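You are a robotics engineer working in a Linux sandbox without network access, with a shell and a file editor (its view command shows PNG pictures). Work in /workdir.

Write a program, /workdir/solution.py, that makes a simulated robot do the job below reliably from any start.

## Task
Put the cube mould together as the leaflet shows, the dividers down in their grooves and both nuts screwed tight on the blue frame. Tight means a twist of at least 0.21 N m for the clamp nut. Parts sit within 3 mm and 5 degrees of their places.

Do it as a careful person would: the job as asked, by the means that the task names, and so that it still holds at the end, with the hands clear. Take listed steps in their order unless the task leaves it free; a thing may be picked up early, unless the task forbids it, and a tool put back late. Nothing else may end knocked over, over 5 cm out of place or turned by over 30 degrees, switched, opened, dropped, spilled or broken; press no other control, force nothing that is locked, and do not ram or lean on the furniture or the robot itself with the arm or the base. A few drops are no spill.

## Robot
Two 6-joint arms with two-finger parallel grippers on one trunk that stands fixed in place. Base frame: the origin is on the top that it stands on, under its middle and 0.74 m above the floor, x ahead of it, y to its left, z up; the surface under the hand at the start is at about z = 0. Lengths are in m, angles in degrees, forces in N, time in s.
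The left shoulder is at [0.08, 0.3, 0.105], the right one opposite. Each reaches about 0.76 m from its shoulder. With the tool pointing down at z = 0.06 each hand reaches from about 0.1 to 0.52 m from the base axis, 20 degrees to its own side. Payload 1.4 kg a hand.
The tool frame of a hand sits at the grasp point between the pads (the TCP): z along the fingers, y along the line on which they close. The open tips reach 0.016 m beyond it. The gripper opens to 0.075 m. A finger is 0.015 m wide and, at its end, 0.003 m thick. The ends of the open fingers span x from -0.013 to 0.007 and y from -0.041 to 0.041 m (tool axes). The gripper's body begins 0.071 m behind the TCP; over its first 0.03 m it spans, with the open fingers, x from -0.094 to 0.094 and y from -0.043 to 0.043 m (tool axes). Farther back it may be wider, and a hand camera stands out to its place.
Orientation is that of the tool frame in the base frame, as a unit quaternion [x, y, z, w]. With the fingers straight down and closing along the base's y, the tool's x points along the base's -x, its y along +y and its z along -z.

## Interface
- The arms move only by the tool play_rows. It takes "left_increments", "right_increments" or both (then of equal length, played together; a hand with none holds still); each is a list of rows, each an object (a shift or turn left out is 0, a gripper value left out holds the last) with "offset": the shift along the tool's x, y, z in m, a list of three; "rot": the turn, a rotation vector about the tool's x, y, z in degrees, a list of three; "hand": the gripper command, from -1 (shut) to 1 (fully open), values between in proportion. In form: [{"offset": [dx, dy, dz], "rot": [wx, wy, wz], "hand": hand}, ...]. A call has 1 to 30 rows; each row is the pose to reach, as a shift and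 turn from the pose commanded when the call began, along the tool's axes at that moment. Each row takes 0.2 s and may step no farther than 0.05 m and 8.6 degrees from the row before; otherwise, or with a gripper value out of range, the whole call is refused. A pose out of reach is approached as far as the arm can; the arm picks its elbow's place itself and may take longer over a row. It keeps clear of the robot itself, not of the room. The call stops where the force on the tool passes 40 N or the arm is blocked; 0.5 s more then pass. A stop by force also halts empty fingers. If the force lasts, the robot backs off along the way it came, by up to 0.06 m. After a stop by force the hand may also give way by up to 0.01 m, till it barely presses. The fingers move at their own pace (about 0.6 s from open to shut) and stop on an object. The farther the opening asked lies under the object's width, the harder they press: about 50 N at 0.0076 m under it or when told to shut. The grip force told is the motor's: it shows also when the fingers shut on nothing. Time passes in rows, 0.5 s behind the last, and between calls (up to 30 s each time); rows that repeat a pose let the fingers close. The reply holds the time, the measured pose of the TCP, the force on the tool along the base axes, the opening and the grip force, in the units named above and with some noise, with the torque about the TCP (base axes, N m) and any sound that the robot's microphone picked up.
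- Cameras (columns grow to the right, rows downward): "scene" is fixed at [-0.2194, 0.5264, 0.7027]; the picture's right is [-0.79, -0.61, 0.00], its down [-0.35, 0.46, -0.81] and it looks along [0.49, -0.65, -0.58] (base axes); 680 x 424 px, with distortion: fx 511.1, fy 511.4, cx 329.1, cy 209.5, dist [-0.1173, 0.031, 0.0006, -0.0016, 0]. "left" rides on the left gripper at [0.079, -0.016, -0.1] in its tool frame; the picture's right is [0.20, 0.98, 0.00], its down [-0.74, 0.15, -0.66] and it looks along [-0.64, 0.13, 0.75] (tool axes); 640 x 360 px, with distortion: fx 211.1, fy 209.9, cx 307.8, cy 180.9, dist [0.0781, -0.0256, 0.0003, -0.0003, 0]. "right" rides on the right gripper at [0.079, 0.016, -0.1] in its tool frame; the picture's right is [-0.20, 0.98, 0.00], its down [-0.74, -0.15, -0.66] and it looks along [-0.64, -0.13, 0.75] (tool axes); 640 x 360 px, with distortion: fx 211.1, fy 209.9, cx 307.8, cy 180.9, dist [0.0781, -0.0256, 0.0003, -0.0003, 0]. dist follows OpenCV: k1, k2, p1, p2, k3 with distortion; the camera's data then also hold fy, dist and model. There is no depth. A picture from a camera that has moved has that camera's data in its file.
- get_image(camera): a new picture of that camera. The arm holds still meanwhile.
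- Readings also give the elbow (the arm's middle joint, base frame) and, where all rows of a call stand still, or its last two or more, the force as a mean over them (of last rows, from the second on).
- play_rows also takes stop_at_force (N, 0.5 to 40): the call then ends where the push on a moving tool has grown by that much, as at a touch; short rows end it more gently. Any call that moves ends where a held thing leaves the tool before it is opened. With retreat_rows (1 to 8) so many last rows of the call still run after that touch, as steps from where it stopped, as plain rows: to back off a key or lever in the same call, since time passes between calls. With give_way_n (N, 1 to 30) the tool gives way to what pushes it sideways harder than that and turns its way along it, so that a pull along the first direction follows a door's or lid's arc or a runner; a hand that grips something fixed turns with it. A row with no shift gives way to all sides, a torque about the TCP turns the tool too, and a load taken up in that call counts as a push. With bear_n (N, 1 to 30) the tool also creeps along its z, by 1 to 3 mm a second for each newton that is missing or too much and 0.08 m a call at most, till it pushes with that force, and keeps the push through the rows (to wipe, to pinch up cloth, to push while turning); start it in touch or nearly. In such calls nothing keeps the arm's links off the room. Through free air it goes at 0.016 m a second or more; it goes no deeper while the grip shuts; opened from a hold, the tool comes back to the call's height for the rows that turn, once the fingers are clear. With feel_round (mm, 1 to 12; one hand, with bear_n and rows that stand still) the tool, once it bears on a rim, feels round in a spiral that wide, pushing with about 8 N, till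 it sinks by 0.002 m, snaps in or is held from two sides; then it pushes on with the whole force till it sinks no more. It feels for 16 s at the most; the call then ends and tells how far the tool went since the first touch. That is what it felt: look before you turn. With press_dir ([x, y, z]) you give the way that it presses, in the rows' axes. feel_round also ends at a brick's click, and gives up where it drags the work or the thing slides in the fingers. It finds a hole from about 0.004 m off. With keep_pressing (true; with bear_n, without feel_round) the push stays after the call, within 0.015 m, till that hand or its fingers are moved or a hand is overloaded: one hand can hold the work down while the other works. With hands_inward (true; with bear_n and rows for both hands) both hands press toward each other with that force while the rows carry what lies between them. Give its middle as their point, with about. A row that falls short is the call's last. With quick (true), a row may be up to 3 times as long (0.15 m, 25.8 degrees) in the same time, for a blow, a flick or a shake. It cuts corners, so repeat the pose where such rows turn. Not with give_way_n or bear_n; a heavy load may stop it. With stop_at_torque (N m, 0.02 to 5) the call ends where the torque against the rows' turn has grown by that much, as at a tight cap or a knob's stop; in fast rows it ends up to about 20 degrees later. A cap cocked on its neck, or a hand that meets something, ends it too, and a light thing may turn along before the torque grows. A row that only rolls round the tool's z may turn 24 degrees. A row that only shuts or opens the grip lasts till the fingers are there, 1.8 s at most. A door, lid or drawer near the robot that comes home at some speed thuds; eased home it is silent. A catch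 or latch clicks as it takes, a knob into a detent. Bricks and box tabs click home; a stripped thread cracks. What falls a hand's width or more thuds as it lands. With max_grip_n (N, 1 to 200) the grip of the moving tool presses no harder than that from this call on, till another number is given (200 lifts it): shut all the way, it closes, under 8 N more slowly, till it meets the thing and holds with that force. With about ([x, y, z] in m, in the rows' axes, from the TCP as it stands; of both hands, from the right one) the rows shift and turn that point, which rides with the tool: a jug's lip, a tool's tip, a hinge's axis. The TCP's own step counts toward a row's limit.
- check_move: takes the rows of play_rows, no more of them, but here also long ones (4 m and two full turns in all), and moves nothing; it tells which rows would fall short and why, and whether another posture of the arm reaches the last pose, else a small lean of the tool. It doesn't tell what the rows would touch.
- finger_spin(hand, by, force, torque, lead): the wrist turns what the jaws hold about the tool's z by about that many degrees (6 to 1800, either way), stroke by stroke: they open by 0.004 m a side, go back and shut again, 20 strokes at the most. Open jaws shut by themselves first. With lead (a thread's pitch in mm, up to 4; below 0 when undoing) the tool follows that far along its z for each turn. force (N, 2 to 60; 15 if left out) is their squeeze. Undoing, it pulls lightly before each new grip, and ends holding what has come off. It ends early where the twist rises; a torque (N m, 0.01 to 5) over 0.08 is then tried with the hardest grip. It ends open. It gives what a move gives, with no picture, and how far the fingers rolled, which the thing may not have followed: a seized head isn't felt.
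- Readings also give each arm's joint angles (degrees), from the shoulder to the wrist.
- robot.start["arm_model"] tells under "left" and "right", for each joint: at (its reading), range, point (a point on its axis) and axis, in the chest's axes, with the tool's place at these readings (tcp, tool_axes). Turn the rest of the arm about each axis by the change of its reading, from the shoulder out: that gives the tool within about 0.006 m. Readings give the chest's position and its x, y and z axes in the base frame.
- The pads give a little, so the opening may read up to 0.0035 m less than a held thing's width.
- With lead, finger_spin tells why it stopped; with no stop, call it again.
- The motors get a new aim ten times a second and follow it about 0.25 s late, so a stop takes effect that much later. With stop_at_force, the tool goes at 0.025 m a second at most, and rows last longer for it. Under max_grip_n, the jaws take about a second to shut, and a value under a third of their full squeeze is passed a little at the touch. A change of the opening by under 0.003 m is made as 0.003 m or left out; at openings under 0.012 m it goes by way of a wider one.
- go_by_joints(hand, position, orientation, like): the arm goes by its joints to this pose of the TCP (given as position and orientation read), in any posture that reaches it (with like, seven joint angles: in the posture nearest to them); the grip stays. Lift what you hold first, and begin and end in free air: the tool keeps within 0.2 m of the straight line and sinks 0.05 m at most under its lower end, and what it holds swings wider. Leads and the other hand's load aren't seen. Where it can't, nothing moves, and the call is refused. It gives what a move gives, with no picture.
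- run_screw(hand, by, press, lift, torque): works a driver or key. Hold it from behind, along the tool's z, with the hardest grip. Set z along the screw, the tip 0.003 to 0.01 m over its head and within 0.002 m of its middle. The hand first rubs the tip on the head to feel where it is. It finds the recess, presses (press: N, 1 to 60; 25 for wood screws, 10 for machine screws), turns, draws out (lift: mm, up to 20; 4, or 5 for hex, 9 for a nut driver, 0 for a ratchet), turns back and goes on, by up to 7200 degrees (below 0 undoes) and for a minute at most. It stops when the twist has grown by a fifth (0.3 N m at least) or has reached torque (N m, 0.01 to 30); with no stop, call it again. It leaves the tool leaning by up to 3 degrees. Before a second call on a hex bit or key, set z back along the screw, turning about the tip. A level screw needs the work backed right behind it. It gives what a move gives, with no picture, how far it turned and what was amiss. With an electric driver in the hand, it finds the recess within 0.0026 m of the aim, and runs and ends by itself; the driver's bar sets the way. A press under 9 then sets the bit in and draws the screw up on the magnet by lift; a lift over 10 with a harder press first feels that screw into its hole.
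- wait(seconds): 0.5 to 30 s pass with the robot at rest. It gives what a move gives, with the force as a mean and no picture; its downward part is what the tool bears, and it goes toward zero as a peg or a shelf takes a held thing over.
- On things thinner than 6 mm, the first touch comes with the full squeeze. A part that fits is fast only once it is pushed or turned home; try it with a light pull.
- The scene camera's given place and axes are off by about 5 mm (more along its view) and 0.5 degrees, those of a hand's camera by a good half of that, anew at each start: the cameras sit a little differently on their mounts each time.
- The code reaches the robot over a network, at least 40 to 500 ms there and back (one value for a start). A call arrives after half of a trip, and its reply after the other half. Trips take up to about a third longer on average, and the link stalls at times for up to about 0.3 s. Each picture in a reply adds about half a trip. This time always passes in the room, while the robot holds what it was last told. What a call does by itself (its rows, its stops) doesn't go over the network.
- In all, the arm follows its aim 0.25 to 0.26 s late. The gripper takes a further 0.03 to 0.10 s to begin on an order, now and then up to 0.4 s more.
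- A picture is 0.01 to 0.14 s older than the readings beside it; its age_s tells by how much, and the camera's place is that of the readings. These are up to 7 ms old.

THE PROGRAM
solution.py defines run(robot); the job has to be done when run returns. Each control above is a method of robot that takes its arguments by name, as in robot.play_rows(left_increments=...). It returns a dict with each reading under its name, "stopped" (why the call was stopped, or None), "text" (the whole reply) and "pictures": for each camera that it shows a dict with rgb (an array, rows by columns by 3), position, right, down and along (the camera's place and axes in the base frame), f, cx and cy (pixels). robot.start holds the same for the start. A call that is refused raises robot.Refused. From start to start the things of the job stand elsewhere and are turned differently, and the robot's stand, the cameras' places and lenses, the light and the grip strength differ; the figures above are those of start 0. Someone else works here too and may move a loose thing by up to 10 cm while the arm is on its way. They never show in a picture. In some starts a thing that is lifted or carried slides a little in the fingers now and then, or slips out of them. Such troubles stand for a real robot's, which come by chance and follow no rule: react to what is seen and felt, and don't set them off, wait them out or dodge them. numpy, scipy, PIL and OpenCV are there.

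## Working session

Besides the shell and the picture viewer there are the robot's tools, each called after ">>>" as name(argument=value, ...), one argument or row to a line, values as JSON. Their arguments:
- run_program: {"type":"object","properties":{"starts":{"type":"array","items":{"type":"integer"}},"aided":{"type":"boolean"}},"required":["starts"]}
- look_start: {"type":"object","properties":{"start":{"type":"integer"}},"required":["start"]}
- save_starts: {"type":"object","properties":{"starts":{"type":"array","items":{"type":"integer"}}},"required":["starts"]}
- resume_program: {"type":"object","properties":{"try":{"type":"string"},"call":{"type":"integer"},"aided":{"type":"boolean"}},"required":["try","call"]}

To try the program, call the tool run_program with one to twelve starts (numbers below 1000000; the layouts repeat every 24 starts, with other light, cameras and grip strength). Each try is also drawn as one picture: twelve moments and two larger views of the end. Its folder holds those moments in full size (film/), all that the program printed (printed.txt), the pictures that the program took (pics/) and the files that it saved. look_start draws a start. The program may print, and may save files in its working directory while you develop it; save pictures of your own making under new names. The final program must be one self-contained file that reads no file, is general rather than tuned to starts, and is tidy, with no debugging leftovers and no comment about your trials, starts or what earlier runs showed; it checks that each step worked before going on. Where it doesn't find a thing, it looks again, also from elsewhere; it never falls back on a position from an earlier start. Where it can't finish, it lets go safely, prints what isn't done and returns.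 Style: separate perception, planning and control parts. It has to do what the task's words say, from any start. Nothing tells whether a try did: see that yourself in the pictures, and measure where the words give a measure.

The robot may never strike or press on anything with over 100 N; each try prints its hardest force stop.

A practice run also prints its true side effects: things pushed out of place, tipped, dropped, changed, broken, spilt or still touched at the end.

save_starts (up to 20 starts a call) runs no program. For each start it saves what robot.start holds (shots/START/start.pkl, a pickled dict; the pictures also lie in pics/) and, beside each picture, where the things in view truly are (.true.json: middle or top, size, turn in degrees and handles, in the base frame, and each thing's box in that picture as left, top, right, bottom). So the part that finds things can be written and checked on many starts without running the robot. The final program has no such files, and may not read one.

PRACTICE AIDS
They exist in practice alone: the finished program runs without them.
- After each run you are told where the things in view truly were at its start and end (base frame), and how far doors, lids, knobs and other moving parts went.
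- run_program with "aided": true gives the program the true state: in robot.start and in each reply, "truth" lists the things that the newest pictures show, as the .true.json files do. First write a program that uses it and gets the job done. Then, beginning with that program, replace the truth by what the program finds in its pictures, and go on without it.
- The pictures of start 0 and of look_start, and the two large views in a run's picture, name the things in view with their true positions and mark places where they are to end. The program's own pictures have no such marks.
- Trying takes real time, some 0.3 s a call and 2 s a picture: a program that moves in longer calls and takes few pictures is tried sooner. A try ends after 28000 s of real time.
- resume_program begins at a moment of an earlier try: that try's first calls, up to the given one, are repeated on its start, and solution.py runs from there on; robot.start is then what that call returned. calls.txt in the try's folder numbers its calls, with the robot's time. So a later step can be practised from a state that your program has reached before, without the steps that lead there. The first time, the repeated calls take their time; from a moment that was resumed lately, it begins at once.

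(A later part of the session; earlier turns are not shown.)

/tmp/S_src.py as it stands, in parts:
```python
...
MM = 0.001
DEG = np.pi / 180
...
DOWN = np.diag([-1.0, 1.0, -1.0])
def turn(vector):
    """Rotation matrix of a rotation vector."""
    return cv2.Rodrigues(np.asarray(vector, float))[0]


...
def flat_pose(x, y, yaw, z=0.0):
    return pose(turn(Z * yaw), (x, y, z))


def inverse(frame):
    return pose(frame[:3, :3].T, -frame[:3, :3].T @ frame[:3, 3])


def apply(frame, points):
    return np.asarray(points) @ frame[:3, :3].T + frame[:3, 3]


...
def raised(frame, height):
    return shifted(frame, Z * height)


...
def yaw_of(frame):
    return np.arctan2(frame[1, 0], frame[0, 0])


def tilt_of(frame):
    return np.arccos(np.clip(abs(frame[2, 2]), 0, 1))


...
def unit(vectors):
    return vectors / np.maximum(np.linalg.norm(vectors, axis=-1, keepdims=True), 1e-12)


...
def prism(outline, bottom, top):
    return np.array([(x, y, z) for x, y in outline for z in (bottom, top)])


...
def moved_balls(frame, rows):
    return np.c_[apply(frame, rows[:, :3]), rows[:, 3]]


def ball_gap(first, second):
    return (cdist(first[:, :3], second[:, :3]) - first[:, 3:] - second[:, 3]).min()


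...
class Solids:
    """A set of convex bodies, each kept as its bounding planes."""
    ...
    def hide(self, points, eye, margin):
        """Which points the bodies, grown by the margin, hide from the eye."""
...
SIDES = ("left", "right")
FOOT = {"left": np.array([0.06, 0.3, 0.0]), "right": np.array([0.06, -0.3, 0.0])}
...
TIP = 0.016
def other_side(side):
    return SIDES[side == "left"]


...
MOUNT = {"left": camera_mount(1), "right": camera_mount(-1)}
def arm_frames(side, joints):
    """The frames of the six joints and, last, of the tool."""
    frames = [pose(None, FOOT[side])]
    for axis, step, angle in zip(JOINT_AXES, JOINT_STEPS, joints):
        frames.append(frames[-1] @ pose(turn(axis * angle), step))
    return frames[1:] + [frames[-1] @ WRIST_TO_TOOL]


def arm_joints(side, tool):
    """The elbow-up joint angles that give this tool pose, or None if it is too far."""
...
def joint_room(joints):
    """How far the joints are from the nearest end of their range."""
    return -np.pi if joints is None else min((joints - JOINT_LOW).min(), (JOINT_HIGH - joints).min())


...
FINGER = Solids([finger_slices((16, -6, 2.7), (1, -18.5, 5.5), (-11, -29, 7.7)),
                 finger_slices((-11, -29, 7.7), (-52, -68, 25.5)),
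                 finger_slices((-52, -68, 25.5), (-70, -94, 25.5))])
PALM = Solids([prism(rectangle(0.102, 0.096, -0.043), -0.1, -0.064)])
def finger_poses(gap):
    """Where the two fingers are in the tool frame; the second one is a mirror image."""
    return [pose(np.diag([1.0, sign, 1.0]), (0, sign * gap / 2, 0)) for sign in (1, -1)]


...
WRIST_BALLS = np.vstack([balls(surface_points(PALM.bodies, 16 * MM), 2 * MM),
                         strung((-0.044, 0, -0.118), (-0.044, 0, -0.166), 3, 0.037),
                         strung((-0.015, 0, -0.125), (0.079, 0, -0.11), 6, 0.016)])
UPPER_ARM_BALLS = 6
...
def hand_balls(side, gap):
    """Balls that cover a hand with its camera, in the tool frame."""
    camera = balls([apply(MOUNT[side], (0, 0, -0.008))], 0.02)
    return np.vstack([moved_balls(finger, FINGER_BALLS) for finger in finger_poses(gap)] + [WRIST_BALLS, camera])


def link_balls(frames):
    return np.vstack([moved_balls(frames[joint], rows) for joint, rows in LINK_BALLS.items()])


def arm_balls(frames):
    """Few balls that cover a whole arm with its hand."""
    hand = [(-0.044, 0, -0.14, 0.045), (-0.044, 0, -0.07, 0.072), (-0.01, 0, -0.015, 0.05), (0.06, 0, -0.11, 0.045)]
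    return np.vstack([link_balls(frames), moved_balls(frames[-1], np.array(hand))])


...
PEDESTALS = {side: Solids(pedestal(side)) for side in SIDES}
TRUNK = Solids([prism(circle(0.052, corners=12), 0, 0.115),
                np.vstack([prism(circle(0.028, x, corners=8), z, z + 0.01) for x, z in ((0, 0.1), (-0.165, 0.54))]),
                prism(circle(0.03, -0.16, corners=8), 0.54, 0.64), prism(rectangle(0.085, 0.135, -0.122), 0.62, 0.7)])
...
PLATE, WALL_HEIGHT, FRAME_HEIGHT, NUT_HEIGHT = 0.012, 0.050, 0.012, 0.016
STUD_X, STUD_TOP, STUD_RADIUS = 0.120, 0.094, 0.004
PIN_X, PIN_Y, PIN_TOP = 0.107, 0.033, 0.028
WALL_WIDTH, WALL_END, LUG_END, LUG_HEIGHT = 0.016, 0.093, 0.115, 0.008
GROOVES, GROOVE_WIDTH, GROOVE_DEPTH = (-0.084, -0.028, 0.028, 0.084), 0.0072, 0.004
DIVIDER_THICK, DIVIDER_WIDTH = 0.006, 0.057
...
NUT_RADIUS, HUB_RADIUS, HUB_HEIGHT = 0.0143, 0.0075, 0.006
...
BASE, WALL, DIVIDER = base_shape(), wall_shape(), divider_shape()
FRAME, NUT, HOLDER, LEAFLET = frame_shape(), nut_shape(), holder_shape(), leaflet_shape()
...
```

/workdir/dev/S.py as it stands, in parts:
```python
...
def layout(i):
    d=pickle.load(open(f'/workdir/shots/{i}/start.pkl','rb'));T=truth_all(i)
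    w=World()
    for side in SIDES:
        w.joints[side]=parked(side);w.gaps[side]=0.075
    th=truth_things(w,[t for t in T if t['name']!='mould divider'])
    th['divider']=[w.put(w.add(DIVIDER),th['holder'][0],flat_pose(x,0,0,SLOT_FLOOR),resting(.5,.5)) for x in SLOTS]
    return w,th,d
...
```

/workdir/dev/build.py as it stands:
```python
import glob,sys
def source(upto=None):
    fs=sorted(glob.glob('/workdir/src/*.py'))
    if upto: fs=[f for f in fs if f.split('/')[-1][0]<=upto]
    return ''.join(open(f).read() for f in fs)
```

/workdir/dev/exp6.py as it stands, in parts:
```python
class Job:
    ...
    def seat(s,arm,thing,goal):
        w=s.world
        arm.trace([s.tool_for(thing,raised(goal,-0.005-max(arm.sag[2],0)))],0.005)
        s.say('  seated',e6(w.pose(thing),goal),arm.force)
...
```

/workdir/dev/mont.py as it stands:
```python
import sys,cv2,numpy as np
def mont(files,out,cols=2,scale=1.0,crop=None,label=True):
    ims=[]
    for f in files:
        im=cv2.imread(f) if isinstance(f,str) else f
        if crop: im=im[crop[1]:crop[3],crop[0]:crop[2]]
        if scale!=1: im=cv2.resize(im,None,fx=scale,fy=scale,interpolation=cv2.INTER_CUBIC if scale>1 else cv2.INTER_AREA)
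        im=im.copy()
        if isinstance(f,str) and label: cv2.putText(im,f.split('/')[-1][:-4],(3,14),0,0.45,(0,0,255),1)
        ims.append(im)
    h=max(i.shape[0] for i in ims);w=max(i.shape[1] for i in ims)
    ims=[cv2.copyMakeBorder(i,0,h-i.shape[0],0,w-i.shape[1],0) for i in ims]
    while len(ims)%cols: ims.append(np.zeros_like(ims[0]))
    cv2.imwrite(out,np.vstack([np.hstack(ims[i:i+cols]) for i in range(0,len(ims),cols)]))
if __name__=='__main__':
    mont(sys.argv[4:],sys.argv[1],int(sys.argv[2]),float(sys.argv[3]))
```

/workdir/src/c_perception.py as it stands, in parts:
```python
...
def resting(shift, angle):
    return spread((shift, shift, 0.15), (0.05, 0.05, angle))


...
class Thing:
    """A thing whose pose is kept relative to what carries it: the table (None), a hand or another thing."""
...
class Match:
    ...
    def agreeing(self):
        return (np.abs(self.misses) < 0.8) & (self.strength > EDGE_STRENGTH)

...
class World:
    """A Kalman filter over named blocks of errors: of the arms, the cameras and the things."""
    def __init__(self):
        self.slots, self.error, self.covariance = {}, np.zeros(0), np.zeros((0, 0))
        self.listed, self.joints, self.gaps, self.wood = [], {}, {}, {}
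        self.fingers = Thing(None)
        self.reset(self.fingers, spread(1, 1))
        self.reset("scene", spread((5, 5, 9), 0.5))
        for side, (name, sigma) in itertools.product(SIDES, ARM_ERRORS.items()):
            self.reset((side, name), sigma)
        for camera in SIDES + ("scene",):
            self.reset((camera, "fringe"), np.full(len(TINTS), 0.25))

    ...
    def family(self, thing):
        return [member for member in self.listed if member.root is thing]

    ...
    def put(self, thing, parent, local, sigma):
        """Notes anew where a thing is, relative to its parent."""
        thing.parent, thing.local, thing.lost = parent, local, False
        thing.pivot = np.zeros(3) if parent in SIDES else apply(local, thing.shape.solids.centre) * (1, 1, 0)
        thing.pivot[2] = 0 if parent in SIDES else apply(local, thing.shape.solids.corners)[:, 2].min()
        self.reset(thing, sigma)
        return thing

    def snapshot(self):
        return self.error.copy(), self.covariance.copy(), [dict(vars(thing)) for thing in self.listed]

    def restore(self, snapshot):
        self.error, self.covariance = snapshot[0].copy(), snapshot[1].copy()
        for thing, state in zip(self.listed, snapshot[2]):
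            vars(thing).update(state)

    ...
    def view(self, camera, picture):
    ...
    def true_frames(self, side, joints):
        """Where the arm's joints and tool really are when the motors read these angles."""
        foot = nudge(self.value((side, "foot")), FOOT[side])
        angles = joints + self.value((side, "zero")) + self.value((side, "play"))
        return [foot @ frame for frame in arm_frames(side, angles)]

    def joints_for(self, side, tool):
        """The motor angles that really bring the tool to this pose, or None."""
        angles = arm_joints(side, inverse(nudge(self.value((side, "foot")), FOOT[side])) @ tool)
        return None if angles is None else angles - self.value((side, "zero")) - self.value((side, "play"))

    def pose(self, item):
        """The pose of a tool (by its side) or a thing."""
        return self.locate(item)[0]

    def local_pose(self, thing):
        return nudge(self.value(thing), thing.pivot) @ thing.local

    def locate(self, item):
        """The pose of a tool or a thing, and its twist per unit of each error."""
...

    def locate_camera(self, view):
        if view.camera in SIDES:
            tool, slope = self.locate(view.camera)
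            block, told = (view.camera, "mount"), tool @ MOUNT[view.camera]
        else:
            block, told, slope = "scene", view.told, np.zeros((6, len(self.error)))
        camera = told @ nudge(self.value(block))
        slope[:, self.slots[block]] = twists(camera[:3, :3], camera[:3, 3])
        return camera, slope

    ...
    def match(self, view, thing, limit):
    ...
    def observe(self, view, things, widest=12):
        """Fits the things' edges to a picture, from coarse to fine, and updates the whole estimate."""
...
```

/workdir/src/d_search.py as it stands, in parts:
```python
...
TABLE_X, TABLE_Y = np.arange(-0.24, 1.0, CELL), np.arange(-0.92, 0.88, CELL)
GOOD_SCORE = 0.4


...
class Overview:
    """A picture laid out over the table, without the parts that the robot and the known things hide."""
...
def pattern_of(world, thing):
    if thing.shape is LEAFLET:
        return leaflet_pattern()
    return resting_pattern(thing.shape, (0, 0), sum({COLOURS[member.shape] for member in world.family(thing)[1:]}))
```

```bash
cd /workdir; cat >> src/d_search.py <<'E'


def agreement(matches):
    """The share of the expected edges that show; it counts for less where few are expected."""
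    return sum(match.agreeing.sum() for match in matches) / max(15, sum(len(match.edges) for match in matches))


def spot(world, view, thing, guess=None):
    """Looks for a thing on the table in one picture, also near a guessed pose. Tells whether it was found."""
    thing.lost = True
    overview, before = Overview(world, view), world.snapshot()
    places = [(score, place, 0.0) for score, place in overview.places(pattern_of(world, thing))]
    if guess is not None:
        places.append((0.72, guess, 0.04))
    best, chosen = 0.0, before
    for (score, place, bonus), half_turns in itertools.product(places, range(1 + (thing.shape in TWO_WAYS))):
        world.put(thing, None, pose(turn(Z * np.pi * half_turns) @ place[:3, :3], place[:3, 3]), resting(40, 15))
        pixel = np.linalg.norm(overview.eye[:3, 3] - place[:3, 3]) / view.focal[0]
        share = agreement(world.observe(view, world.family(thing), np.clip(0.014 / pixel, 7, 22)))
        if score * share > 0.45 and share + bonus + 0.1 * score - 0.005 * half_turns > best:
            best, chosen = share + bonus + 0.1 * score - 0.005 * half_turns, world.snapshot()
        world.restore(before)
    world.restore(chosen)
    return not thing.lost
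E
python3 - <<'E'
s=open('/workdir/src/d_search.py').read()
s=s.replace("GOOD_SCORE = 0.4\n","GOOD_SCORE = 0.45\nTWO_WAYS = (WALL, BASE, HOLDER)\n")
open('/workdir/src/d_search.py','w').write(s)
s=open('/workdir/src/c_perception.py').read()
s=s.replace('''    def locate_camera(self, view):''','''    def doubt(self, thing, side):
        """The standard deviation of a thing's place as an arm has it, in the worst direction."""
        frame, slope = self.locate(thing)
        slope = slope - self.locate(side)[1]
        slope[:, self.slots[side, "play"]] = 0
        slope = slope[:3] + np.cross(slope[3:].T, frame[:3, 3]).T
        return np.sqrt(np.linalg.eigvalsh(slope @ self.covariance @ slope.T)[-1])

    def locate_camera(self, view):''')
s=s.replace('''        self.fingers = Thing(None)
''','''        self.fingers, self.floor = Thing(None), 0.0
''')
open('/workdir/src/c_perception.py','w').write(s)
E
cat > src/e_planning.py <<'E'
# ======================================================================================
# Planning: free space and routes
# ======================================================================================

LIMIT_ROOM = 2.5 * DEG
FAR = 0.04
TRAVEL_ROOM = 0.014


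class Space:
    """What one arm, with a given opening and its load, has to keep clear of."""

    def __init__(self, world, side, gap, ignored=()):
        self.world, self.side = world, side
        things = [thing for thing in world.things if thing not in ignored]
        self.hand = np.vstack([hand_balls(side, gap)] + [moved_balls(world.local_pose(thing), thing.shape.balls)
                                                         for thing in things if thing.parent == side])
        obstacles = [(thing.shape.solids, world.pose(thing), np.clip(1.5 * world.doubt(thing.root, side) - 5 * MM, 0, 0.03))
                     for thing in things if thing.parent != side]
        obstacles += [(solids, np.eye(4), 0.0) for solids in (TRUNK, *PEDESTALS.values())]
        self.obstacles = [(solids, inverse(frame), margin) for solids, frame, margin in obstacles]
        self.lows = np.array([apply(frame, solids.corners).min(0) - FAR - margin for solids, frame, margin in obstacles])
        self.highs = np.array([apply(frame, solids.corners).max(0) + FAR + margin for solids, frame, margin in obstacles])
        other = other_side(side)
        self.other_arm = arm_balls(world.true_frames(other, world.joints[other]))

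    def clearance(self, joints, travelling=True):
        """The least distance of the arm from anything, up to FAR. At work it may come close to the table."""
        frames = self.world.true_frames(self.side, joints)
        hand, links = moved_balls(frames[-1], self.hand), link_balls(frames)
        least = min(FAR, (hand[:, 2] - hand[:, 3]).min() - (self.world.floor if travelling else -TRAVEL_ROOM))
        for rows in (hand, links):
            low, high = (rows[:, :3] - rows[:, 3:]).min(0), (rows[:, :3] + rows[:, 3:]).max(0)
            for index in np.flatnonzero(((low < self.highs) & (high > self.lows)).all(1)):
                solids, local, margin = self.obstacles[index]
                if rows is hand or solids is not PEDESTALS[self.side]:
                    least = solids.clearance(moved_balls(local, rows), least + margin) - margin
        least = min(least, ball_gap(hand, links[:UPPER_ARM_BALLS]))
        if travelling:
            least = min(least, ball_gap(np.vstack([hand[::4], links]), self.other_arm) - 0.02)
        return least

    def passable(self, start, end, rooms):
        """Whether the straight way in joint space is free; the room asked for may be less at its ends."""
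        length = travel_length(start, end)
        count = int(length / 0.012) + 2
        for index in sorted(range(1, count), key=lambda index: -(index & -index)):
            share = index / count
            wanted = min(TRAVEL_ROOM, rooms[0] + 0.08 * share * length, rooms[1] + 0.08 * (1 - share) * length)
            if self.clearance(start + share * (end - start)) < wanted:
                return False
        return True

    def route(self, start, goal):
        """Joint angles to pass through from start to goal, or None. Two trees of free ways grow till they meet."""
        trees = [[([end], self.clearance(end) - 1.5 * MM)] for end in (start, goal)]
        if self.passable(start, goal, [tree[0][1] for tree in trees]):
            return [goal]
        for via in self.detours(start, goal):
            room = self.clearance(via)
            if room < TRAVEL_ROOM + 2 * MM:
                continue
            ways = []
            for tree in trees:
                nearest = tree[:1] + sorted(tree[1:], key=lambda branch: travel_length(branch[0][-1], via))[:2]
                way = next((way + [via] for way, last in nearest if self.passable(way[-1], via, (last, room))), None)
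                if way:
                    tree.append((way, room))
                    ways.append(way)
            if len(ways) == 2:
                return ways[0][1:] + ways[1][-2::-1]
        return None

    def detours(self, start, goal):
        """Postures above and nearer than the two ends, the shortest detours first, and then folded ones."""
        random = np.random.default_rng(0)
        vias = []
        for share in random.choice([0.0, 0.5, 1.0], 400):
            tool = arm_frames(self.side, start + share * (goal - start))[-1]
            outward = unit((tool[:3, 3] - FOOT[self.side]) * (1, 1, 0))
            size = random.uniform(0.1, 1)
            shift = Z * random.uniform(0.03, 0.16) - outward * random.uniform(0, 0.16) + random.normal(0, 0.025, 3)
            lean = np.cross(outward, Z) * random.uniform(-0.1, 0.6) + Z * random.normal(0, 0.4)
            via = arm_joints(self.side, pose(turn(lean * size ** 2) @ tool[:3, :3], tool[:3, 3] + shift * size))
            if joint_room(via) > LIMIT_ROOM:
                vias.append(via)
        vias.sort(key=lambda via: travel_length(start, via) + travel_length(via, goal))
        folded = [np.r_[swing, parked(self.side)[1:5], roll] for swing in np.linspace(start[0], goal[0], 5)
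                  for roll in (start[5], goal[5], 0)]
        return vias[:50] + folded + vias[50:]


def travel_length(start, end):
    """About how far the farthest part of the arm moves between two postures."""
    return np.linalg.norm((end - start) * (0.45, 0.4, 0.35, 0.25, 0.18, 0.14))


def folded(side, swing, lean=5 * DEG):
    """A posture with the hand high up and close to the arm's foot."""
    outward = turn(Z * swing)
    return arm_joints(side, pose(outward @ turn(-Y * lean) @ DOWN, FOOT[side] + outward @ (0.2, 0, 0.185)))


def parked(side):
    """The posture in which an arm waits, turned away from the work."""
    return folded(side, np.sign(FOOT[side][1]) * 75 * DEG)


# ======================================================================================
# Planning: where to look from
# ======================================================================================

def viewpoints(world, side, points, distances, random):
    """Free postures from which the hand's camera sees the points, the most telling and nearest first."""
    middle, rated = points.mean(0), []
    swing = np.arctan2(*(middle - FOOT[side])[1::-1])
    mount = MOUNT[side]
    blockers = [(PALM, np.eye(4))] + [(FINGER, finger) for finger in finger_poses(world.gaps[side])]
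    blockers += [(thing.shape.solids, world.local_pose(thing)) for thing in world.things if thing.parent == side]
    for _ in range(700):
        lean, yaw, roll = random.uniform((-10, -25, -115), (55, 25, 115)) * DEG
        rotation = turn(Z * swing) @ turn(-Y * lean) @ turn(X * yaw) @ turn(Z * roll) @ DOWN
        sight = mount[:3, :3] @ unit(np.array([random.uniform(-0.5, 0.5), random.uniform(-0.55, -0.3), 1]))
        distance = random.uniform(*distances)
        tool = pose(rotation, middle - rotation @ (mount[:3, 3] + sight * distance))
        joints = world.joints_for(side, tool)
        if joint_room(joints) < LIMIT_ROOM or tool[2, 3] < TIP + world.floor + 0.02:
            continue
        local = apply(inverse(tool), points)
        seen = apply(inverse(mount), local)
        shown = (np.abs(seen[:, :2]) < seen[:, 2:] * (1.3, 0.76)).all(1)
        for solids, frame in blockers:
            shown &= ~solids.hide(apply(inverse(frame), local), apply(inverse(frame), mount[:3, 3]), 3 * MM)
        steepness = -(rotation @ sight)[2]
        rated.append((0.5 * travel_length(world.joints[side], joints) + distance - shown.mean() - 0.8 * steepness, joints))
    space = Space(world, side, world.gaps[side])
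    return (joints for _, joints in sorted(rated, key=lambda entry: entry[0]) if space.clearance(joints) >= 0.02)


def nearest_side(position):
    return min(SIDES, key=lambda side: np.linalg.norm(position - FOOT[side]))


# ======================================================================================
# Planning: grasps and transfers
# ======================================================================================

class Grasp:
    """An arm's tool pose in the frame of a thing."""

    def __init__(self, side, tool, cost=0.0):
        self.side, self.tool, self.cost = side, tool, cost


def tool_at(spot, yaw, lean, lowest=1.5 * MM):
    """The tool pose that has a spot between the pads, raised so that the fingers stay above the lowest level."""
    rotation = turn(Z * yaw * DEG) @ turn(Y * lean * DEG) @ DOWN
    tool = pose(rotation, spot + rotation[:, 0] * 3 * MM)
    return raised(tool, max(0.0, lowest - apply(tool, FINGER.corners)[:, 2].min()))


class Handling:
    """How a kind of thing is gripped: where on it, across which width, and how wide the fingers open.

    The thing is the same again when it is turned about z by the symmetry (in degrees).
    """

    def __init__(self, shape, spots, yaws, leans, symmetry, width, opening, release):
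        self.width, self.opening, self.release = width, opening, release
        self.turns = [flat_pose(0, 0, yaw * DEG) for yaw in range(0, 360, symmetry)]
        tools = [(tool_at(spot, yaw, lean), cost + (lean / 20) ** 2)
                 for (*spot, cost), yaw, lean in itertools.product(spots, yaws, leans)]
        self.grasps = [Grasp(side, tool, cost) for side in SIDES for tool, cost in tools
                       if shape.solids.clearance(moved_balls(tool, WRIST_BALLS), FAR) > 4 * MM]


LEANS = (0, 12, -12, 24, -24, 36, -36, 48, -48)
HANDLING = {
    WALL: Handling(WALL, [(0, 0, 0.037, 0)], (0, 180), LEANS, 360, WALL_WIDTH, 0.042, 0.028),
    DIVIDER: Handling(DIVIDER, [(0, 0, 0.048, 0)], [90], LEANS[:5], 180, DIVIDER_THICK, 0.022, 0.014),
    FRAME: Handling(FRAME, [(0, 0.033, 0, 0)], (0, 180), LEANS[:7], 180, 0.016, 0.04, 0.026),
    NUT: Handling(NUT, [(0, 0, 0.02, 0)], [0], LEANS, 20, 2 * NUT_RADIUS, 0.052, 0.042),
}
LIFT = 0.042


def reach_cost(world, side, tools):
    """Grows as these tool poses come near the ends of the arm's reach; infinite beyond."""
    room = np.inf
    for tool in tools:
        room = min(room, joint_room(world.joints_for(side, tool)))
        if room < LIMIT_ROOM:
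            return np.inf
    return max(0.0, 1 - room / (12 * DEG)) ** 2


def crowding_cost(space, tools):
    """Grows as the arm comes near other things at these tool poses; infinite where it would touch them."""
    least = min(space.clearance(space.world.joints_for(space.side, tool), travelling=False) for tool in tools)
    return np.inf if least < 2 * MM else 2 * max(0.0, 1 - least / 0.008) ** 2


class Station:
    """A pose at which a thing is taken up or set down, relative to a parent, and the height to come from."""

    def __init__(self, planner, parent, local, gap, rise=LIFT):
        self.planner, self.parent, self.local, self.gap, self.rise = planner, parent, local, gap, rise
        self.frame = planner.world.pose(parent) @ local
        self.options, self.rating = functools.cache(self.options), functools.cache(self.rating)

    def tools(self, grasp, variant, shares):
        return [raised(self.frame @ variant @ grasp.tool, share * self.rise) for share in shares]

    def options(self, grasp):
        """The reach costs of a grasp for the thing's equal turns that are in reach, the least first."""
        costs = [(reach_cost(self.planner.world, grasp.side, self.tools(grasp, variant, (1, 0))), variant)
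                 for variant in self.planner.handling.turns]
        return sorted((entry for entry in costs if entry[0] < np.inf), key=lambda entry: entry[0])

    def bound(self, grasp):
        return self.options(grasp)[0][0] if self.options(grasp) else np.inf

    def rating(self, grasp):
        """The whole cost of a grasp here, and the turn of the thing that goes with it."""
        best = np.inf, None
        for cost, variant in self.options(grasp):
            if cost < best[0]:
                cost += crowding_cost(self.planner.space(grasp.side, self.gap), self.tools(grasp, variant, (0, 0.5, 1)))
                best = min(best, (cost, variant), key=lambda entry: entry[0])
        return best


class Transfer:
    """One arm's way of taking a thing from a station (None if it is in the hand) to another."""

    def __init__(self, thing, grasp, start, goal):
        self.thing, self.grasp, self.goal = thing, grasp, goal
        start_cost, self.start_turn = start.rating(grasp) if start else (0.0, None)
        goal_cost, self.goal_turn = goal.rating(grasp) if start_cost < np.inf else (np.inf, None)
        self.cost = grasp.cost + start_cost + goal_cost


class Planner:
    """Plans how one thing gets to a goal, directly or by way of a free spot on the table."""

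    def __init__(self, world, thing):
        self.world, self.thing, self.handling = world, thing, HANDLING[thing.shape]
        self.space = functools.cache(lambda side, gap: Space(world, side, gap, [thing]))
        if thing.parent in SIDES:
            self.start, self.grasps = None, [Grasp(thing.parent, inverse(world.local_pose(thing)))]
        else:
            self.start = Station(self, thing.parent, world.local_pose(thing), self.handling.opening)
            self.grasps = [grasp for grasp in self.handling.grasps if self.start.bound(grasp) < np.inf]

    def station(self, parent, local, rise=LIFT):
        return Station(self, parent, local, self.handling.release, rise)

    def between(self, grasps, start, goals):
        """The cheapest transfer from the start to one of the goals, or None."""
        bounds = [(grasp.cost + goal.bound(grasp) + (start.bound(grasp) if start else 0), grasp, goal)
                  for grasp in grasps for goal in goals]
        best = None
        for bound, grasp, goal in sorted(bounds, key=lambda entry: entry[0]):
            if bound >= (best.cost if best else np.inf):
                break
            transfer = Transfer(self.thing, grasp, start, goal)
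            if transfer.cost < (best.cost if best else np.inf):
                best = transfer
        return best

    def direct(self, goals):
        return self.between(self.grasps, self.start, goals)

    def staged(self, goals, table, most=np.inf):
        """The first of two transfers that cost less than the most, or None; table is a free region of the top."""
        onward = [grasp for grasp in self.handling.grasps if any(goal.rating(grasp)[0] < np.inf for goal in goals)]
        grasps = [grasp for grasp in self.grasps if not self.start or self.start.rating(grasp)[0] < np.inf]
        best, found = None, 0
        for frame in self.free_spots(table) if onward and grasps else []:
            first = self.between(grasps, self.start, [self.station(None, frame)])
            second = first and self.between(onward, Station(self, None, frame, self.handling.opening), goals)
            if second and first.cost + second.cost < most:
                best, most = first, first.cost + second.cost
            found += bool(second)
            if found >= 25:
                break
        return best

    def free_spots(self, table):
        """Poses on the table with room round them, in a mixed order."""
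        random, shape = np.random.default_rng(0), self.thing.shape
        obstacles = self.space(SIDES[0], self.handling.opening).obstacles
        low, high = table.low[:2], table.high[:2]
        for x, y, yaw in random.uniform((*low, -np.pi), (*high, np.pi), (4000, 3)):
            frame = flat_pose(x, y, yaw)
            if min(np.hypot(*(frame[:2, 3] - FOOT[side][:2])) for side in SIDES) > 0.45:
                continue
            if table.distance(apply(frame, shape.solids.corners)).max() > 0.02:
                continue
            if all(solids.clearance(moved_balls(local @ frame, shape.balls), FAR) > 0.022 for solids, local, _ in obstacles):
                yield frame


def plan_strokes(world, nut, seat, step):
    """The arm that can turn a nut farthest in one stroke, and its tool poses in the frame of the nut's seat."""
    best, count = (0.0, None, []), round(2 * np.pi / step)
    spaces = {side: Space(world, side, HANDLING[NUT].release, [nut]) for side in SIDES}
    for lean, side in itertools.product(LEANS, SIDES):
        if 1 - abs(lean) / 60 < best[0]:
            break
        tools = [flat_pose(0, 0, -index * step) @ tool_at(Z * 0.02, 0, lean, 4 * MM) for index in range(count)]
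        free = [reach_cost(world, side, [seat @ tool]) < 0.55 and crowding_cost(spaces[side], [seat @ tool]) < 1.8
                for tool in tools]
        for first in (index for index in range(count) if free[index] and not free[index - 1]):
            length = next(length for length in range(count) if not free[(first + length) % count])
            stroke = [tools[(first + index) % count] for index in range(length)]
            merit = min(length * step / (230 * DEG), 1) * (1 - abs(lean) / 60)
            if merit > best[0] and length >= 6 and stroke_entry(world, side, seat, stroke) is not None:
                best = merit, side, stroke
    return best[1:]


def stroke_entry(world, side, seat, stroke):
    """The index of the first tool pose of a stroke that the hand can come down to from above, or None."""
    space = Space(world, side, HANDLING[NUT].release)
    for index, tool in enumerate(stroke):
        hover = raised(seat @ tool, 0.03)
        if reach_cost(world, side, [hover]) < np.inf and crowding_cost(space, [hover]) < 0.5:
            return index
    return None
E
cat > /tmp/c.py <<'E'
exec(open('/workdir/dev/S.py').read())
World.doubt=lambda *a:0
for i in range(int(sys.argv[1]),int(sys.argv[2])):
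    w,th,d=layout(i);base=th['base'][0];out=[];t0=time.time()
    table=Solids([prism(np.vstack([apply(w.pose(t),t.shape.solids.corners)[:,:2] for t in w.things]+[[(0,0)]]),-1,1)])
    places={WALL:[(flat_pose(0,PIN_Y,0,PLATE),.03),(flat_pose(0,-PIN_Y,np.pi,PLATE),.03)],DIVIDER:[(flat_pose(x,0,0,PLATE),.07) for x in GROOVES],FRAME:[(flat_pose(0,0,0,.062),.046)],NUT:[(flat_pose(x,0,0,.0815),.0245) for x in(-STUD_X,STUD_X)]}
    for sh,pl in places.items():
        left=list(th[sh.name])
        while left:
            t=left[0];P=Planner(w,t);G=[P.station(base,*q) for q in pl];p=P.direct(G);txt=''
            if p is None or p.cost>4.5:
                q=P.staged(G,table,p.cost-2 if p else np.inf)
                if q:
                    txt=f"S{q.grasp.side[0]}{tilt_of(q.grasp.tool)/DEG:.0f}:{q.cost:.1f}>";w.put(t,None,q.goal.local,resting(1,1));P=Planner(w,t);G=[P.station(base,*q) for q in pl];p=P.direct(G)
            left.remove(t)
            if p is None: out.append(sh.name+' NONE');w.put(t,base,pl.pop()[0],resting(1,1));continue
            out.append(f"{sh.name[0]}{txt}{p.grasp.side[0]}{tilt_of(p.grasp.tool)/DEG:.0f}:{p.cost:.1f}")
            w.put(t,base,pl.pop(G.index(p.goal))[0],resting(1,1))
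    for n in th['nut']:
        sd,st=plan_strokes(w,n,w.pose(base)@flat_pose(w.local_pose(n)[0,3],0,0,.074),4*DEG)
        out.append(f"[{sd and sd[0]} {4*len(st)-4} {tilt_of(st[0])/DEG if st else 0:.0f}]")
    print(i,' '.join(out),f'{time.time()-t0:.0f}s',flush=True)
E
export OMP_NUM_THREADS=1 OPENBLAS_NUM_THREADS=1; python3 /tmp/c.py 0 12 > /tmp/o1 2>&1 & python3 /tmp/c.py 12 24 > /tmp/o2 2>&1; wait; cat /tmp/o1 /tmp/o2
```

```text
0 wr36:3.2 wr0:0.0 dr12:0.4 dr12:0.4 dr12:0.4 divider NONE fr0:0.3 nr0:0.2 nr0:0.1 [r 240 0] [r 256 0] 1s
1 wSl12:0.4>r0:0.0 wr0:0.0 dr12:0.4 dr12:0.4 dr12:0.4 dr12:0.4 fr0:0.3 nr0:0.0 nr0:0.0 [r 248 0] [r 236 0] 1s
2 wall NONE wSl24:1.4>l0:0.0 dl12:0.4 dl12:0.4 dl12:0.4 dl12:0.6 fl0:0.6 nl0:0.0 nl24:1.4 [l 244 0] [l 172 12] 1s
3 wSl12:0.4>r0:0.0 wr0:0.0 dr12:0.4 dr12:0.4 dr12:0.4 dr12:0.6 fr24:2.4 nr0:0.0 nr0:0.4 [r 240 0] [r 96 0] 1s
4 wl0:0.1 wl12:0.4 dr12:0.4 dr12:0.4 dr12:0.4 dr12:0.4 fr0:0.3 nl12:0.4 nr0:0.0 [l 240 0] [r 240 0] 1s
5 wSl12:0.4>r0:0.0 wSl0:0.0>r0:0.0 dr12:0.4 dr12:0.4 dr12:0.4 dr12:0.4 fr12:0.6 nr0:0.0 nr0:0.0 [r 248 0] [r 240 0] 1s
6 wl0:0.2 wl12:0.4 dr12:0.4 dr0:0.5 dr0:1.1 dr12:0.6 fr0:0.3 nl0:0.0 nr0:0.0 [l 240 0] [r 244 0] 1s
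7 wl0:0.2 wl12:0.4 dr12:0.4 dr0:0.5 dr0:1.4 dr12:1.8 fr0:0.3 nr0:0.0 nl0:0.0 [r 244 0] [l 236 0] 1s
8 wl0:0.0 wl0:0.0 dr12:0.7 dr12:0.8 dr12:0.8 dr24:1.5 fSr0:0.0>l0:0.3 nl0:0.2 nl0:0.1 [l 256 0] [l 236 0] 1s
9 wl0:0.0 wl0:0.0 dr12:0.4 dr12:0.4 dr12:0.4 dr12:0.7 fr0:0.3 nl0:0.0 nl12:0.9 [l 240 0] [r 244 0] 1s
10 wl0:0.0 wl12:0.4 dr12:0.4 dr12:0.4 dr12:0.4 dr12:0.7 fr0:0.6 nl0:0.0 nl24:1.4 [l 236 0] [r 244 0] 1s
11 wl12:0.4 wl12:0.4 dr12:0.4 dr12:0.4 dr12:0.4 dr12:0.4 fr0:0.3 nr0:0.0 nl0:0.0 [r 244 0] [l 236 0] 1s
12 wr36:3.2 wr0:0.0 dr12:0.4 dr12:0.4 dr12:0.4 dr12:0.4 fr0:0.3 nr0:0.0 nr0:0.0 [r 240 0] [r 252 0] 1s
13 wr0:0.0 wr0:0.0 dr12:0.4 dr12:0.4 dr12:0.5 dr24:1.7 fr36:3.5 nr0:0.0 nr0:0.2 [r 240 0] [r 236 0] 1s
14 wl0:0.1 wSr0:0.0>r0:0.1 dr12:0.4 dr12:0.4 dr12:0.4 dr24:1.5 fr12:0.6 nl0:0.0 nr0:0.0 [l 236 0] [r 236 0] 1s
15 wl0:0.1 wr0:0.0 dr12:0.4 dr12:0.5 dr12:0.6 dr12:1.7 fr12:0.6 nl0:0.2 nr0:0.0 [l 236 0] [r 240 0] 0s
16 wl0:0.1 wl12:0.4 dr12:0.4 dr12:0.4 dr12:0.4 dr12:0.5 fr0:0.3 nl0:0.0 nr12:0.4 [l 236 0] [r 244 0] 1s
17 wl12:0.4 wl12:0.6 dr12:0.4 dr0:0.5 dr0:0.5 dr12:0.4 fr0:0.3 nr0:0.0 nr0:0.0 [l 236 0] [r 240 0] 1s
18 wr0:0.0 wl12:0.4 dr12:1.4 dr0:0.5 dr12:0.4 dr12:0.4 fr0:0.3 nr0:0.0 nl0:0.1 [r 248 0] [l 236 0] 1s
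19 wSl0:0.0>r0:0.0 wr0:0.0 dr12:0.4 dr12:0.4 dr12:0.4 dr12:0.6 fr0:0.3 nr0:0.0 nr0:0.3 [r 240 0] [r 104 0] 1s
20 wl0:0.0 wSl0:0.0>l0:0.0 dr12:0.4 dr12:0.4 dr0:0.5 dr12:0.4 fr0:0.3 nl0:0.0 nl12:0.8 [l 244 0] [r 248 0] 1s
21 wr36:3.2 wr0:0.0 dr12:0.4 dr12:0.4 dr12:0.4 dr12:0.4 fr0:0.3 nl24:1.7 nSl0:0.0>r0:0.0 [r 252 0] [r 236 0] 2s
22 wr24:1.4 wr0:0.0 dr12:0.4 dr12:0.4 dr12:0.4 dr12:0.4 fr12:1.0 nr0:0.0 nr0:0.0 [r 240 0] [r 240 0] 1s
23 wl12:0.4 wSr0:0.0>r0:0.0 dr0:1.1 dr12:0.4 dr12:0.4 dr12:0.4 fr0:0.3 nl0:0.0 nr0:0.0 [l 236 0] [r 244 0] 1s
```

```bash
cd /workdir; cat > /tmp/d.py <<'E'
exec(open('/workdir/dev/S.py').read())
World.doubt=lambda *a:0
w,th,d=layout(0);base=th['base'][0]
for t,pl in zip(th['wall'],[flat_pose(0,PIN_Y,0,PLATE),flat_pose(0,-PIN_Y,np.pi,PLATE)]): w.put(t,base,pl,resting(1,1))
for t in th['divider']:
    P=Planner(w,t);print([ (lambda p:p and (round(p.cost,1),round(tilt_of(p.grasp.tool)/DEG)))(P.direct([P.station(base,flat_pose(x,0,0,PLATE),.07)])) for x in GROOVES])
w,th,d=layout(2);base=th['base'][0]
for k,v in th.items():
    for t in v: print(k,w.pose(t)[:2,3],round(yaw_of(w.pose(t))/DEG),end='; ')
print()
for t in th['wall']:
    P=Planner(w,t);print([(g.side,round(tilt_of(g.tool)/DEG),round(P.start.bound(g),1),P.start.rating(g)[0]) for g in P.grasps])
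print(len(HANDLING[WALL].grasps),[round(np.arctan2(g.tool[0,2],-g.tool[2,2])/DEG) for g in HANDLING[WALL].grasps])
E
python3 /tmp/d.py; python3 -c "
import cv2
a=cv2.imread('/workdir/shots/2/pics/000_scene.png');b=cv2.imread('/workdir/shots/2/pics/000_left.png')
import numpy as np
cv2.imwrite('/workdir/pics/m.png',np.hstack([a,cv2.copyMakeBorder(b,0,a.shape[0]-b.shape[0],0,0,0)]))"
```

```text
[(np.float64(0.4), 12), (np.float64(0.4), 12), (np.float64(0.4), 12), None]
[(np.float64(0.4), 12), (np.float64(0.4), 12), (np.float64(0.4), 12), None]
[(np.float64(0.4), 12), (np.float64(0.4), 12), (np.float64(0.4), 12), None]
[(np.float64(0.4), 12), (np.float64(0.4), 12), (np.float64(0.4), 12), None]
base [0.395 0.221] 22; wall [0.707 0.228] 153; wall [0.495 0.543] -175; frame [ 0.202 -0.123] -135; nut [0.33  0.384] 43; nut [0.586 0.324] 46; leaflet [ 0.535 -0.027] -138; holder [0.175 0.048] -132; divider [0.2192 0.097 ] -132; divider [0.1897 0.0643] -132; divider [0.1603 0.0317] -132; divider [ 0.1308 -0.001 ] -132; 
[]
[('left', 24, 0.0, 0.0), ('left', 36, 0.0, 0.0), ('left', 48, 0.0, 0.0)]
28 [0, -12, 12, -24, 24, 36, 48, 0, 12, -12, 24, -24, -36, -48, 0, -12, 12, -24, 24, 36, 48, 0, 12, -12, 24, -24, -36, -48]
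```

View /workdir/pics/m.png

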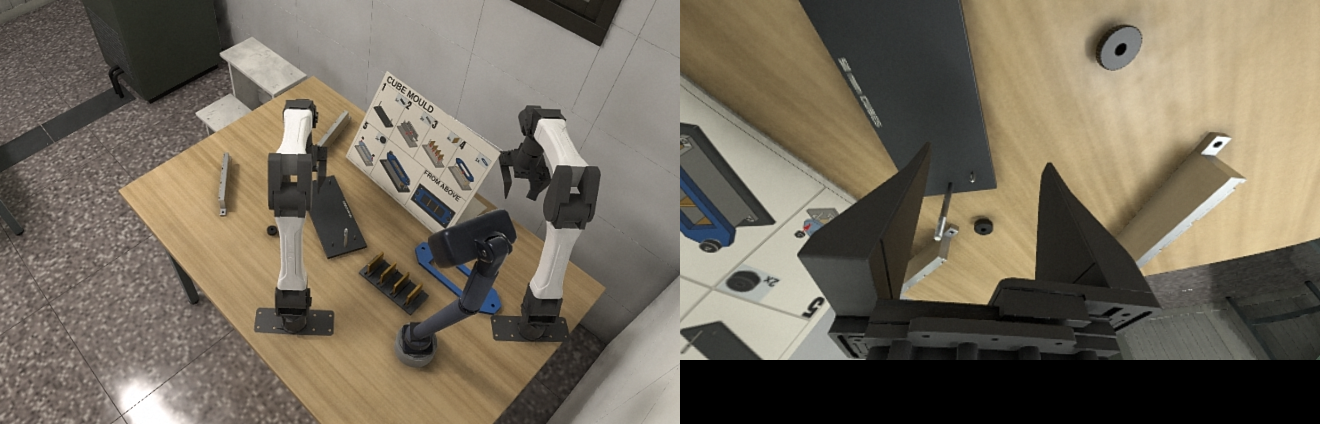

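```bash
cd /workdir; cat > /tmp/d.py <<'E'
exec(open('/workdir/dev/S.py').read())
World.doubt=lambda *a:0
w,th,d=layout(0);base=th['base'][0];print(w.pose(base)[:2,3],yaw_of(w.pose(base))/DEG)
for t,pl in zip(th['wall'],[flat_pose(0,PIN_Y,0,PLATE),flat_pose(0,-PIN_Y,np.pi,PLATE)]): w.put(t,base,pl,resting(1,1))
t=th['divider'][0];P=Planner(w,t);G=P.station(base,flat_pose(0.084,0,0,PLATE),.07);print(G.frame[:3,3])
for lean in (0,12,-12,24,-24,36,-36,48,-48):
  for v in HANDLING[DIVIDER].turns:
    for side in SIDES:
        T=[raised(G.frame@v@tool_at((0,0,.048),90,lean),h) for h in (0,.07)];q=[w.joints_for(side,x) for x in T]
        if all(x is not None for x in q) and min(joint_room(x) for x in q)>-10*DEG: print(side,lean,[(x/DEG).round() for x in q],[round(joint_room(x)/DEG) for x in q],[round(P.space(side,.014).clearance(x,False)/MM,1) for x in q],[P.start.rating(Grasp(side,tool_at((0,0,.048),90,lean)))[0]])
w,th,d=layout(2);t=th['wall'][0];P=Planner(w,t)
for x in (0,.03,.05,.07):
  for yaw in (0,180):
    for lean in (24,36,48,54,-24,-36,-48,-54):
        tool=tool_at((x,0,.037),yaw,lean);T=[raised(w.pose(t)@tool,h) for h in (0,.042)];q=[w.joints_for('left',x) for x in T]
        if q[0] is not None: print(x,yaw,lean,[round(joint_room(x)/DEG) for x in q],round(Space(w,'left',.042).clearance(q[0],False)/MM,1))
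E
python3 /tmp/d.py
```

```text
[ 0.215 -0.244] -106.0
[ 0.1918 -0.3247  0.012 ]
right 0 [array([-12., -20.,  46., -26.,  -0.,  -4.]), array([-12., -21.,  31.,  -9.,  -0.,  -4.])] [24, 7] [np.float64(-0.5), np.float64(21.6)] [0.0]
right 12 [array([-13.,  -8.,  40., -20.,   1.,  -3.]), array([-13., -11.,  26.,  -4.,   1.,  -3.])] [18, 2] [np.float64(2.4), np.float64(20.6)] [np.float64(0.5302382131659257)]
right -12 [array([-11., -34.,  52., -30.,  -1.,  -5.]), array([-11., -33.,  36., -15.,  -1.,  -5.])] [28, 13] [np.float64(-14.7), np.float64(17.3)] [0.0]
right 24 [array([-13.,   4.,  34., -14.,   1.,  -3.]), array([-13.,  -0.,  22.,   2.,   1.,  -3.])] [12, -4] [np.float64(-2.5), np.float64(21.9)] [inf]
right -24 [array([ -9., -48.,  59., -34.,  -3.,  -6.]), array([ -9., -45.,  42., -20.,  -3.,  -6.])] [26, 18] [np.float64(-35.6), np.float64(7.1)] [0.0]
right 36 [array([-13.,  16.,  29.,  -9.,   2.,  -2.]), array([-13.,  10.,  19.,   7.,   2.,  -2.])] [7, -9] [np.float64(-7.0), np.float64(23.0)] [inf]
right 36 [array([ 62., -77.,  72.,  -4., -35., 105.]), array([ 62., -68.,  56.,   4., -35., 105.])] [2, -6] [np.float64(-45.6), np.float64(-13.7)] [inf]
right -36 [array([ -6., -64.,  64., -36.,  -6.,  -8.]), array([ -6., -58.,  47., -25.,  -6.,  -8.])] [21, 23] [np.float64(-49.8), np.float64(-2.6)] [0.0]
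right -48 [array([  3., -82.,  70., -34., -14., -13.]), array([  3., -71.,  53., -29., -14., -13.])] [6, 17] [np.float64(-49.3), np.float64(-23.8)] [0.0]
0 0 36 [-41, -41] -2.1
0 0 48 [-43, -43] -4.7
0 0 54 [-45, -45] -10.4
0 180 -48 [35, -180] 13.0
0 180 -54 [53, 45] 1.4
0.03 0 24 [-38, -38] 13.0
0.03 0 36 [-39, -39] 13.0
0.03 0 48 [-42, -42] -1.5
0.03 0 54 [-44, -44] -1.9
0.03 180 -48 [55, 47] 12.5
0.03 180 -54 [67, 61] 4.2
0.05 0 24 [-37, -37] 13.0
0.05 0 36 [-39, -39] 10.5
0.05 0 48 [-41, -41] -5.8
0.05 0 54 [-43, -43] -6.2
0.05 180 -36 [32, -180] 13.0
0.05 180 -48 [65, 58] 11.2
0.05 180 -54 [66, 66] -0.5
0.07 0 24 [-36, -36] 3.7
0.07 0 36 [-38, -38] 2.8
0.07 0 48 [-40, -40] -0.4
0.07 0 54 [-42, -42] -2.8
0.07 180 -36 [45, 34] 13.0
0.07 180 -48 [68, 63] 11.2
0.07 180 -54 [66, 66] -3.1
```

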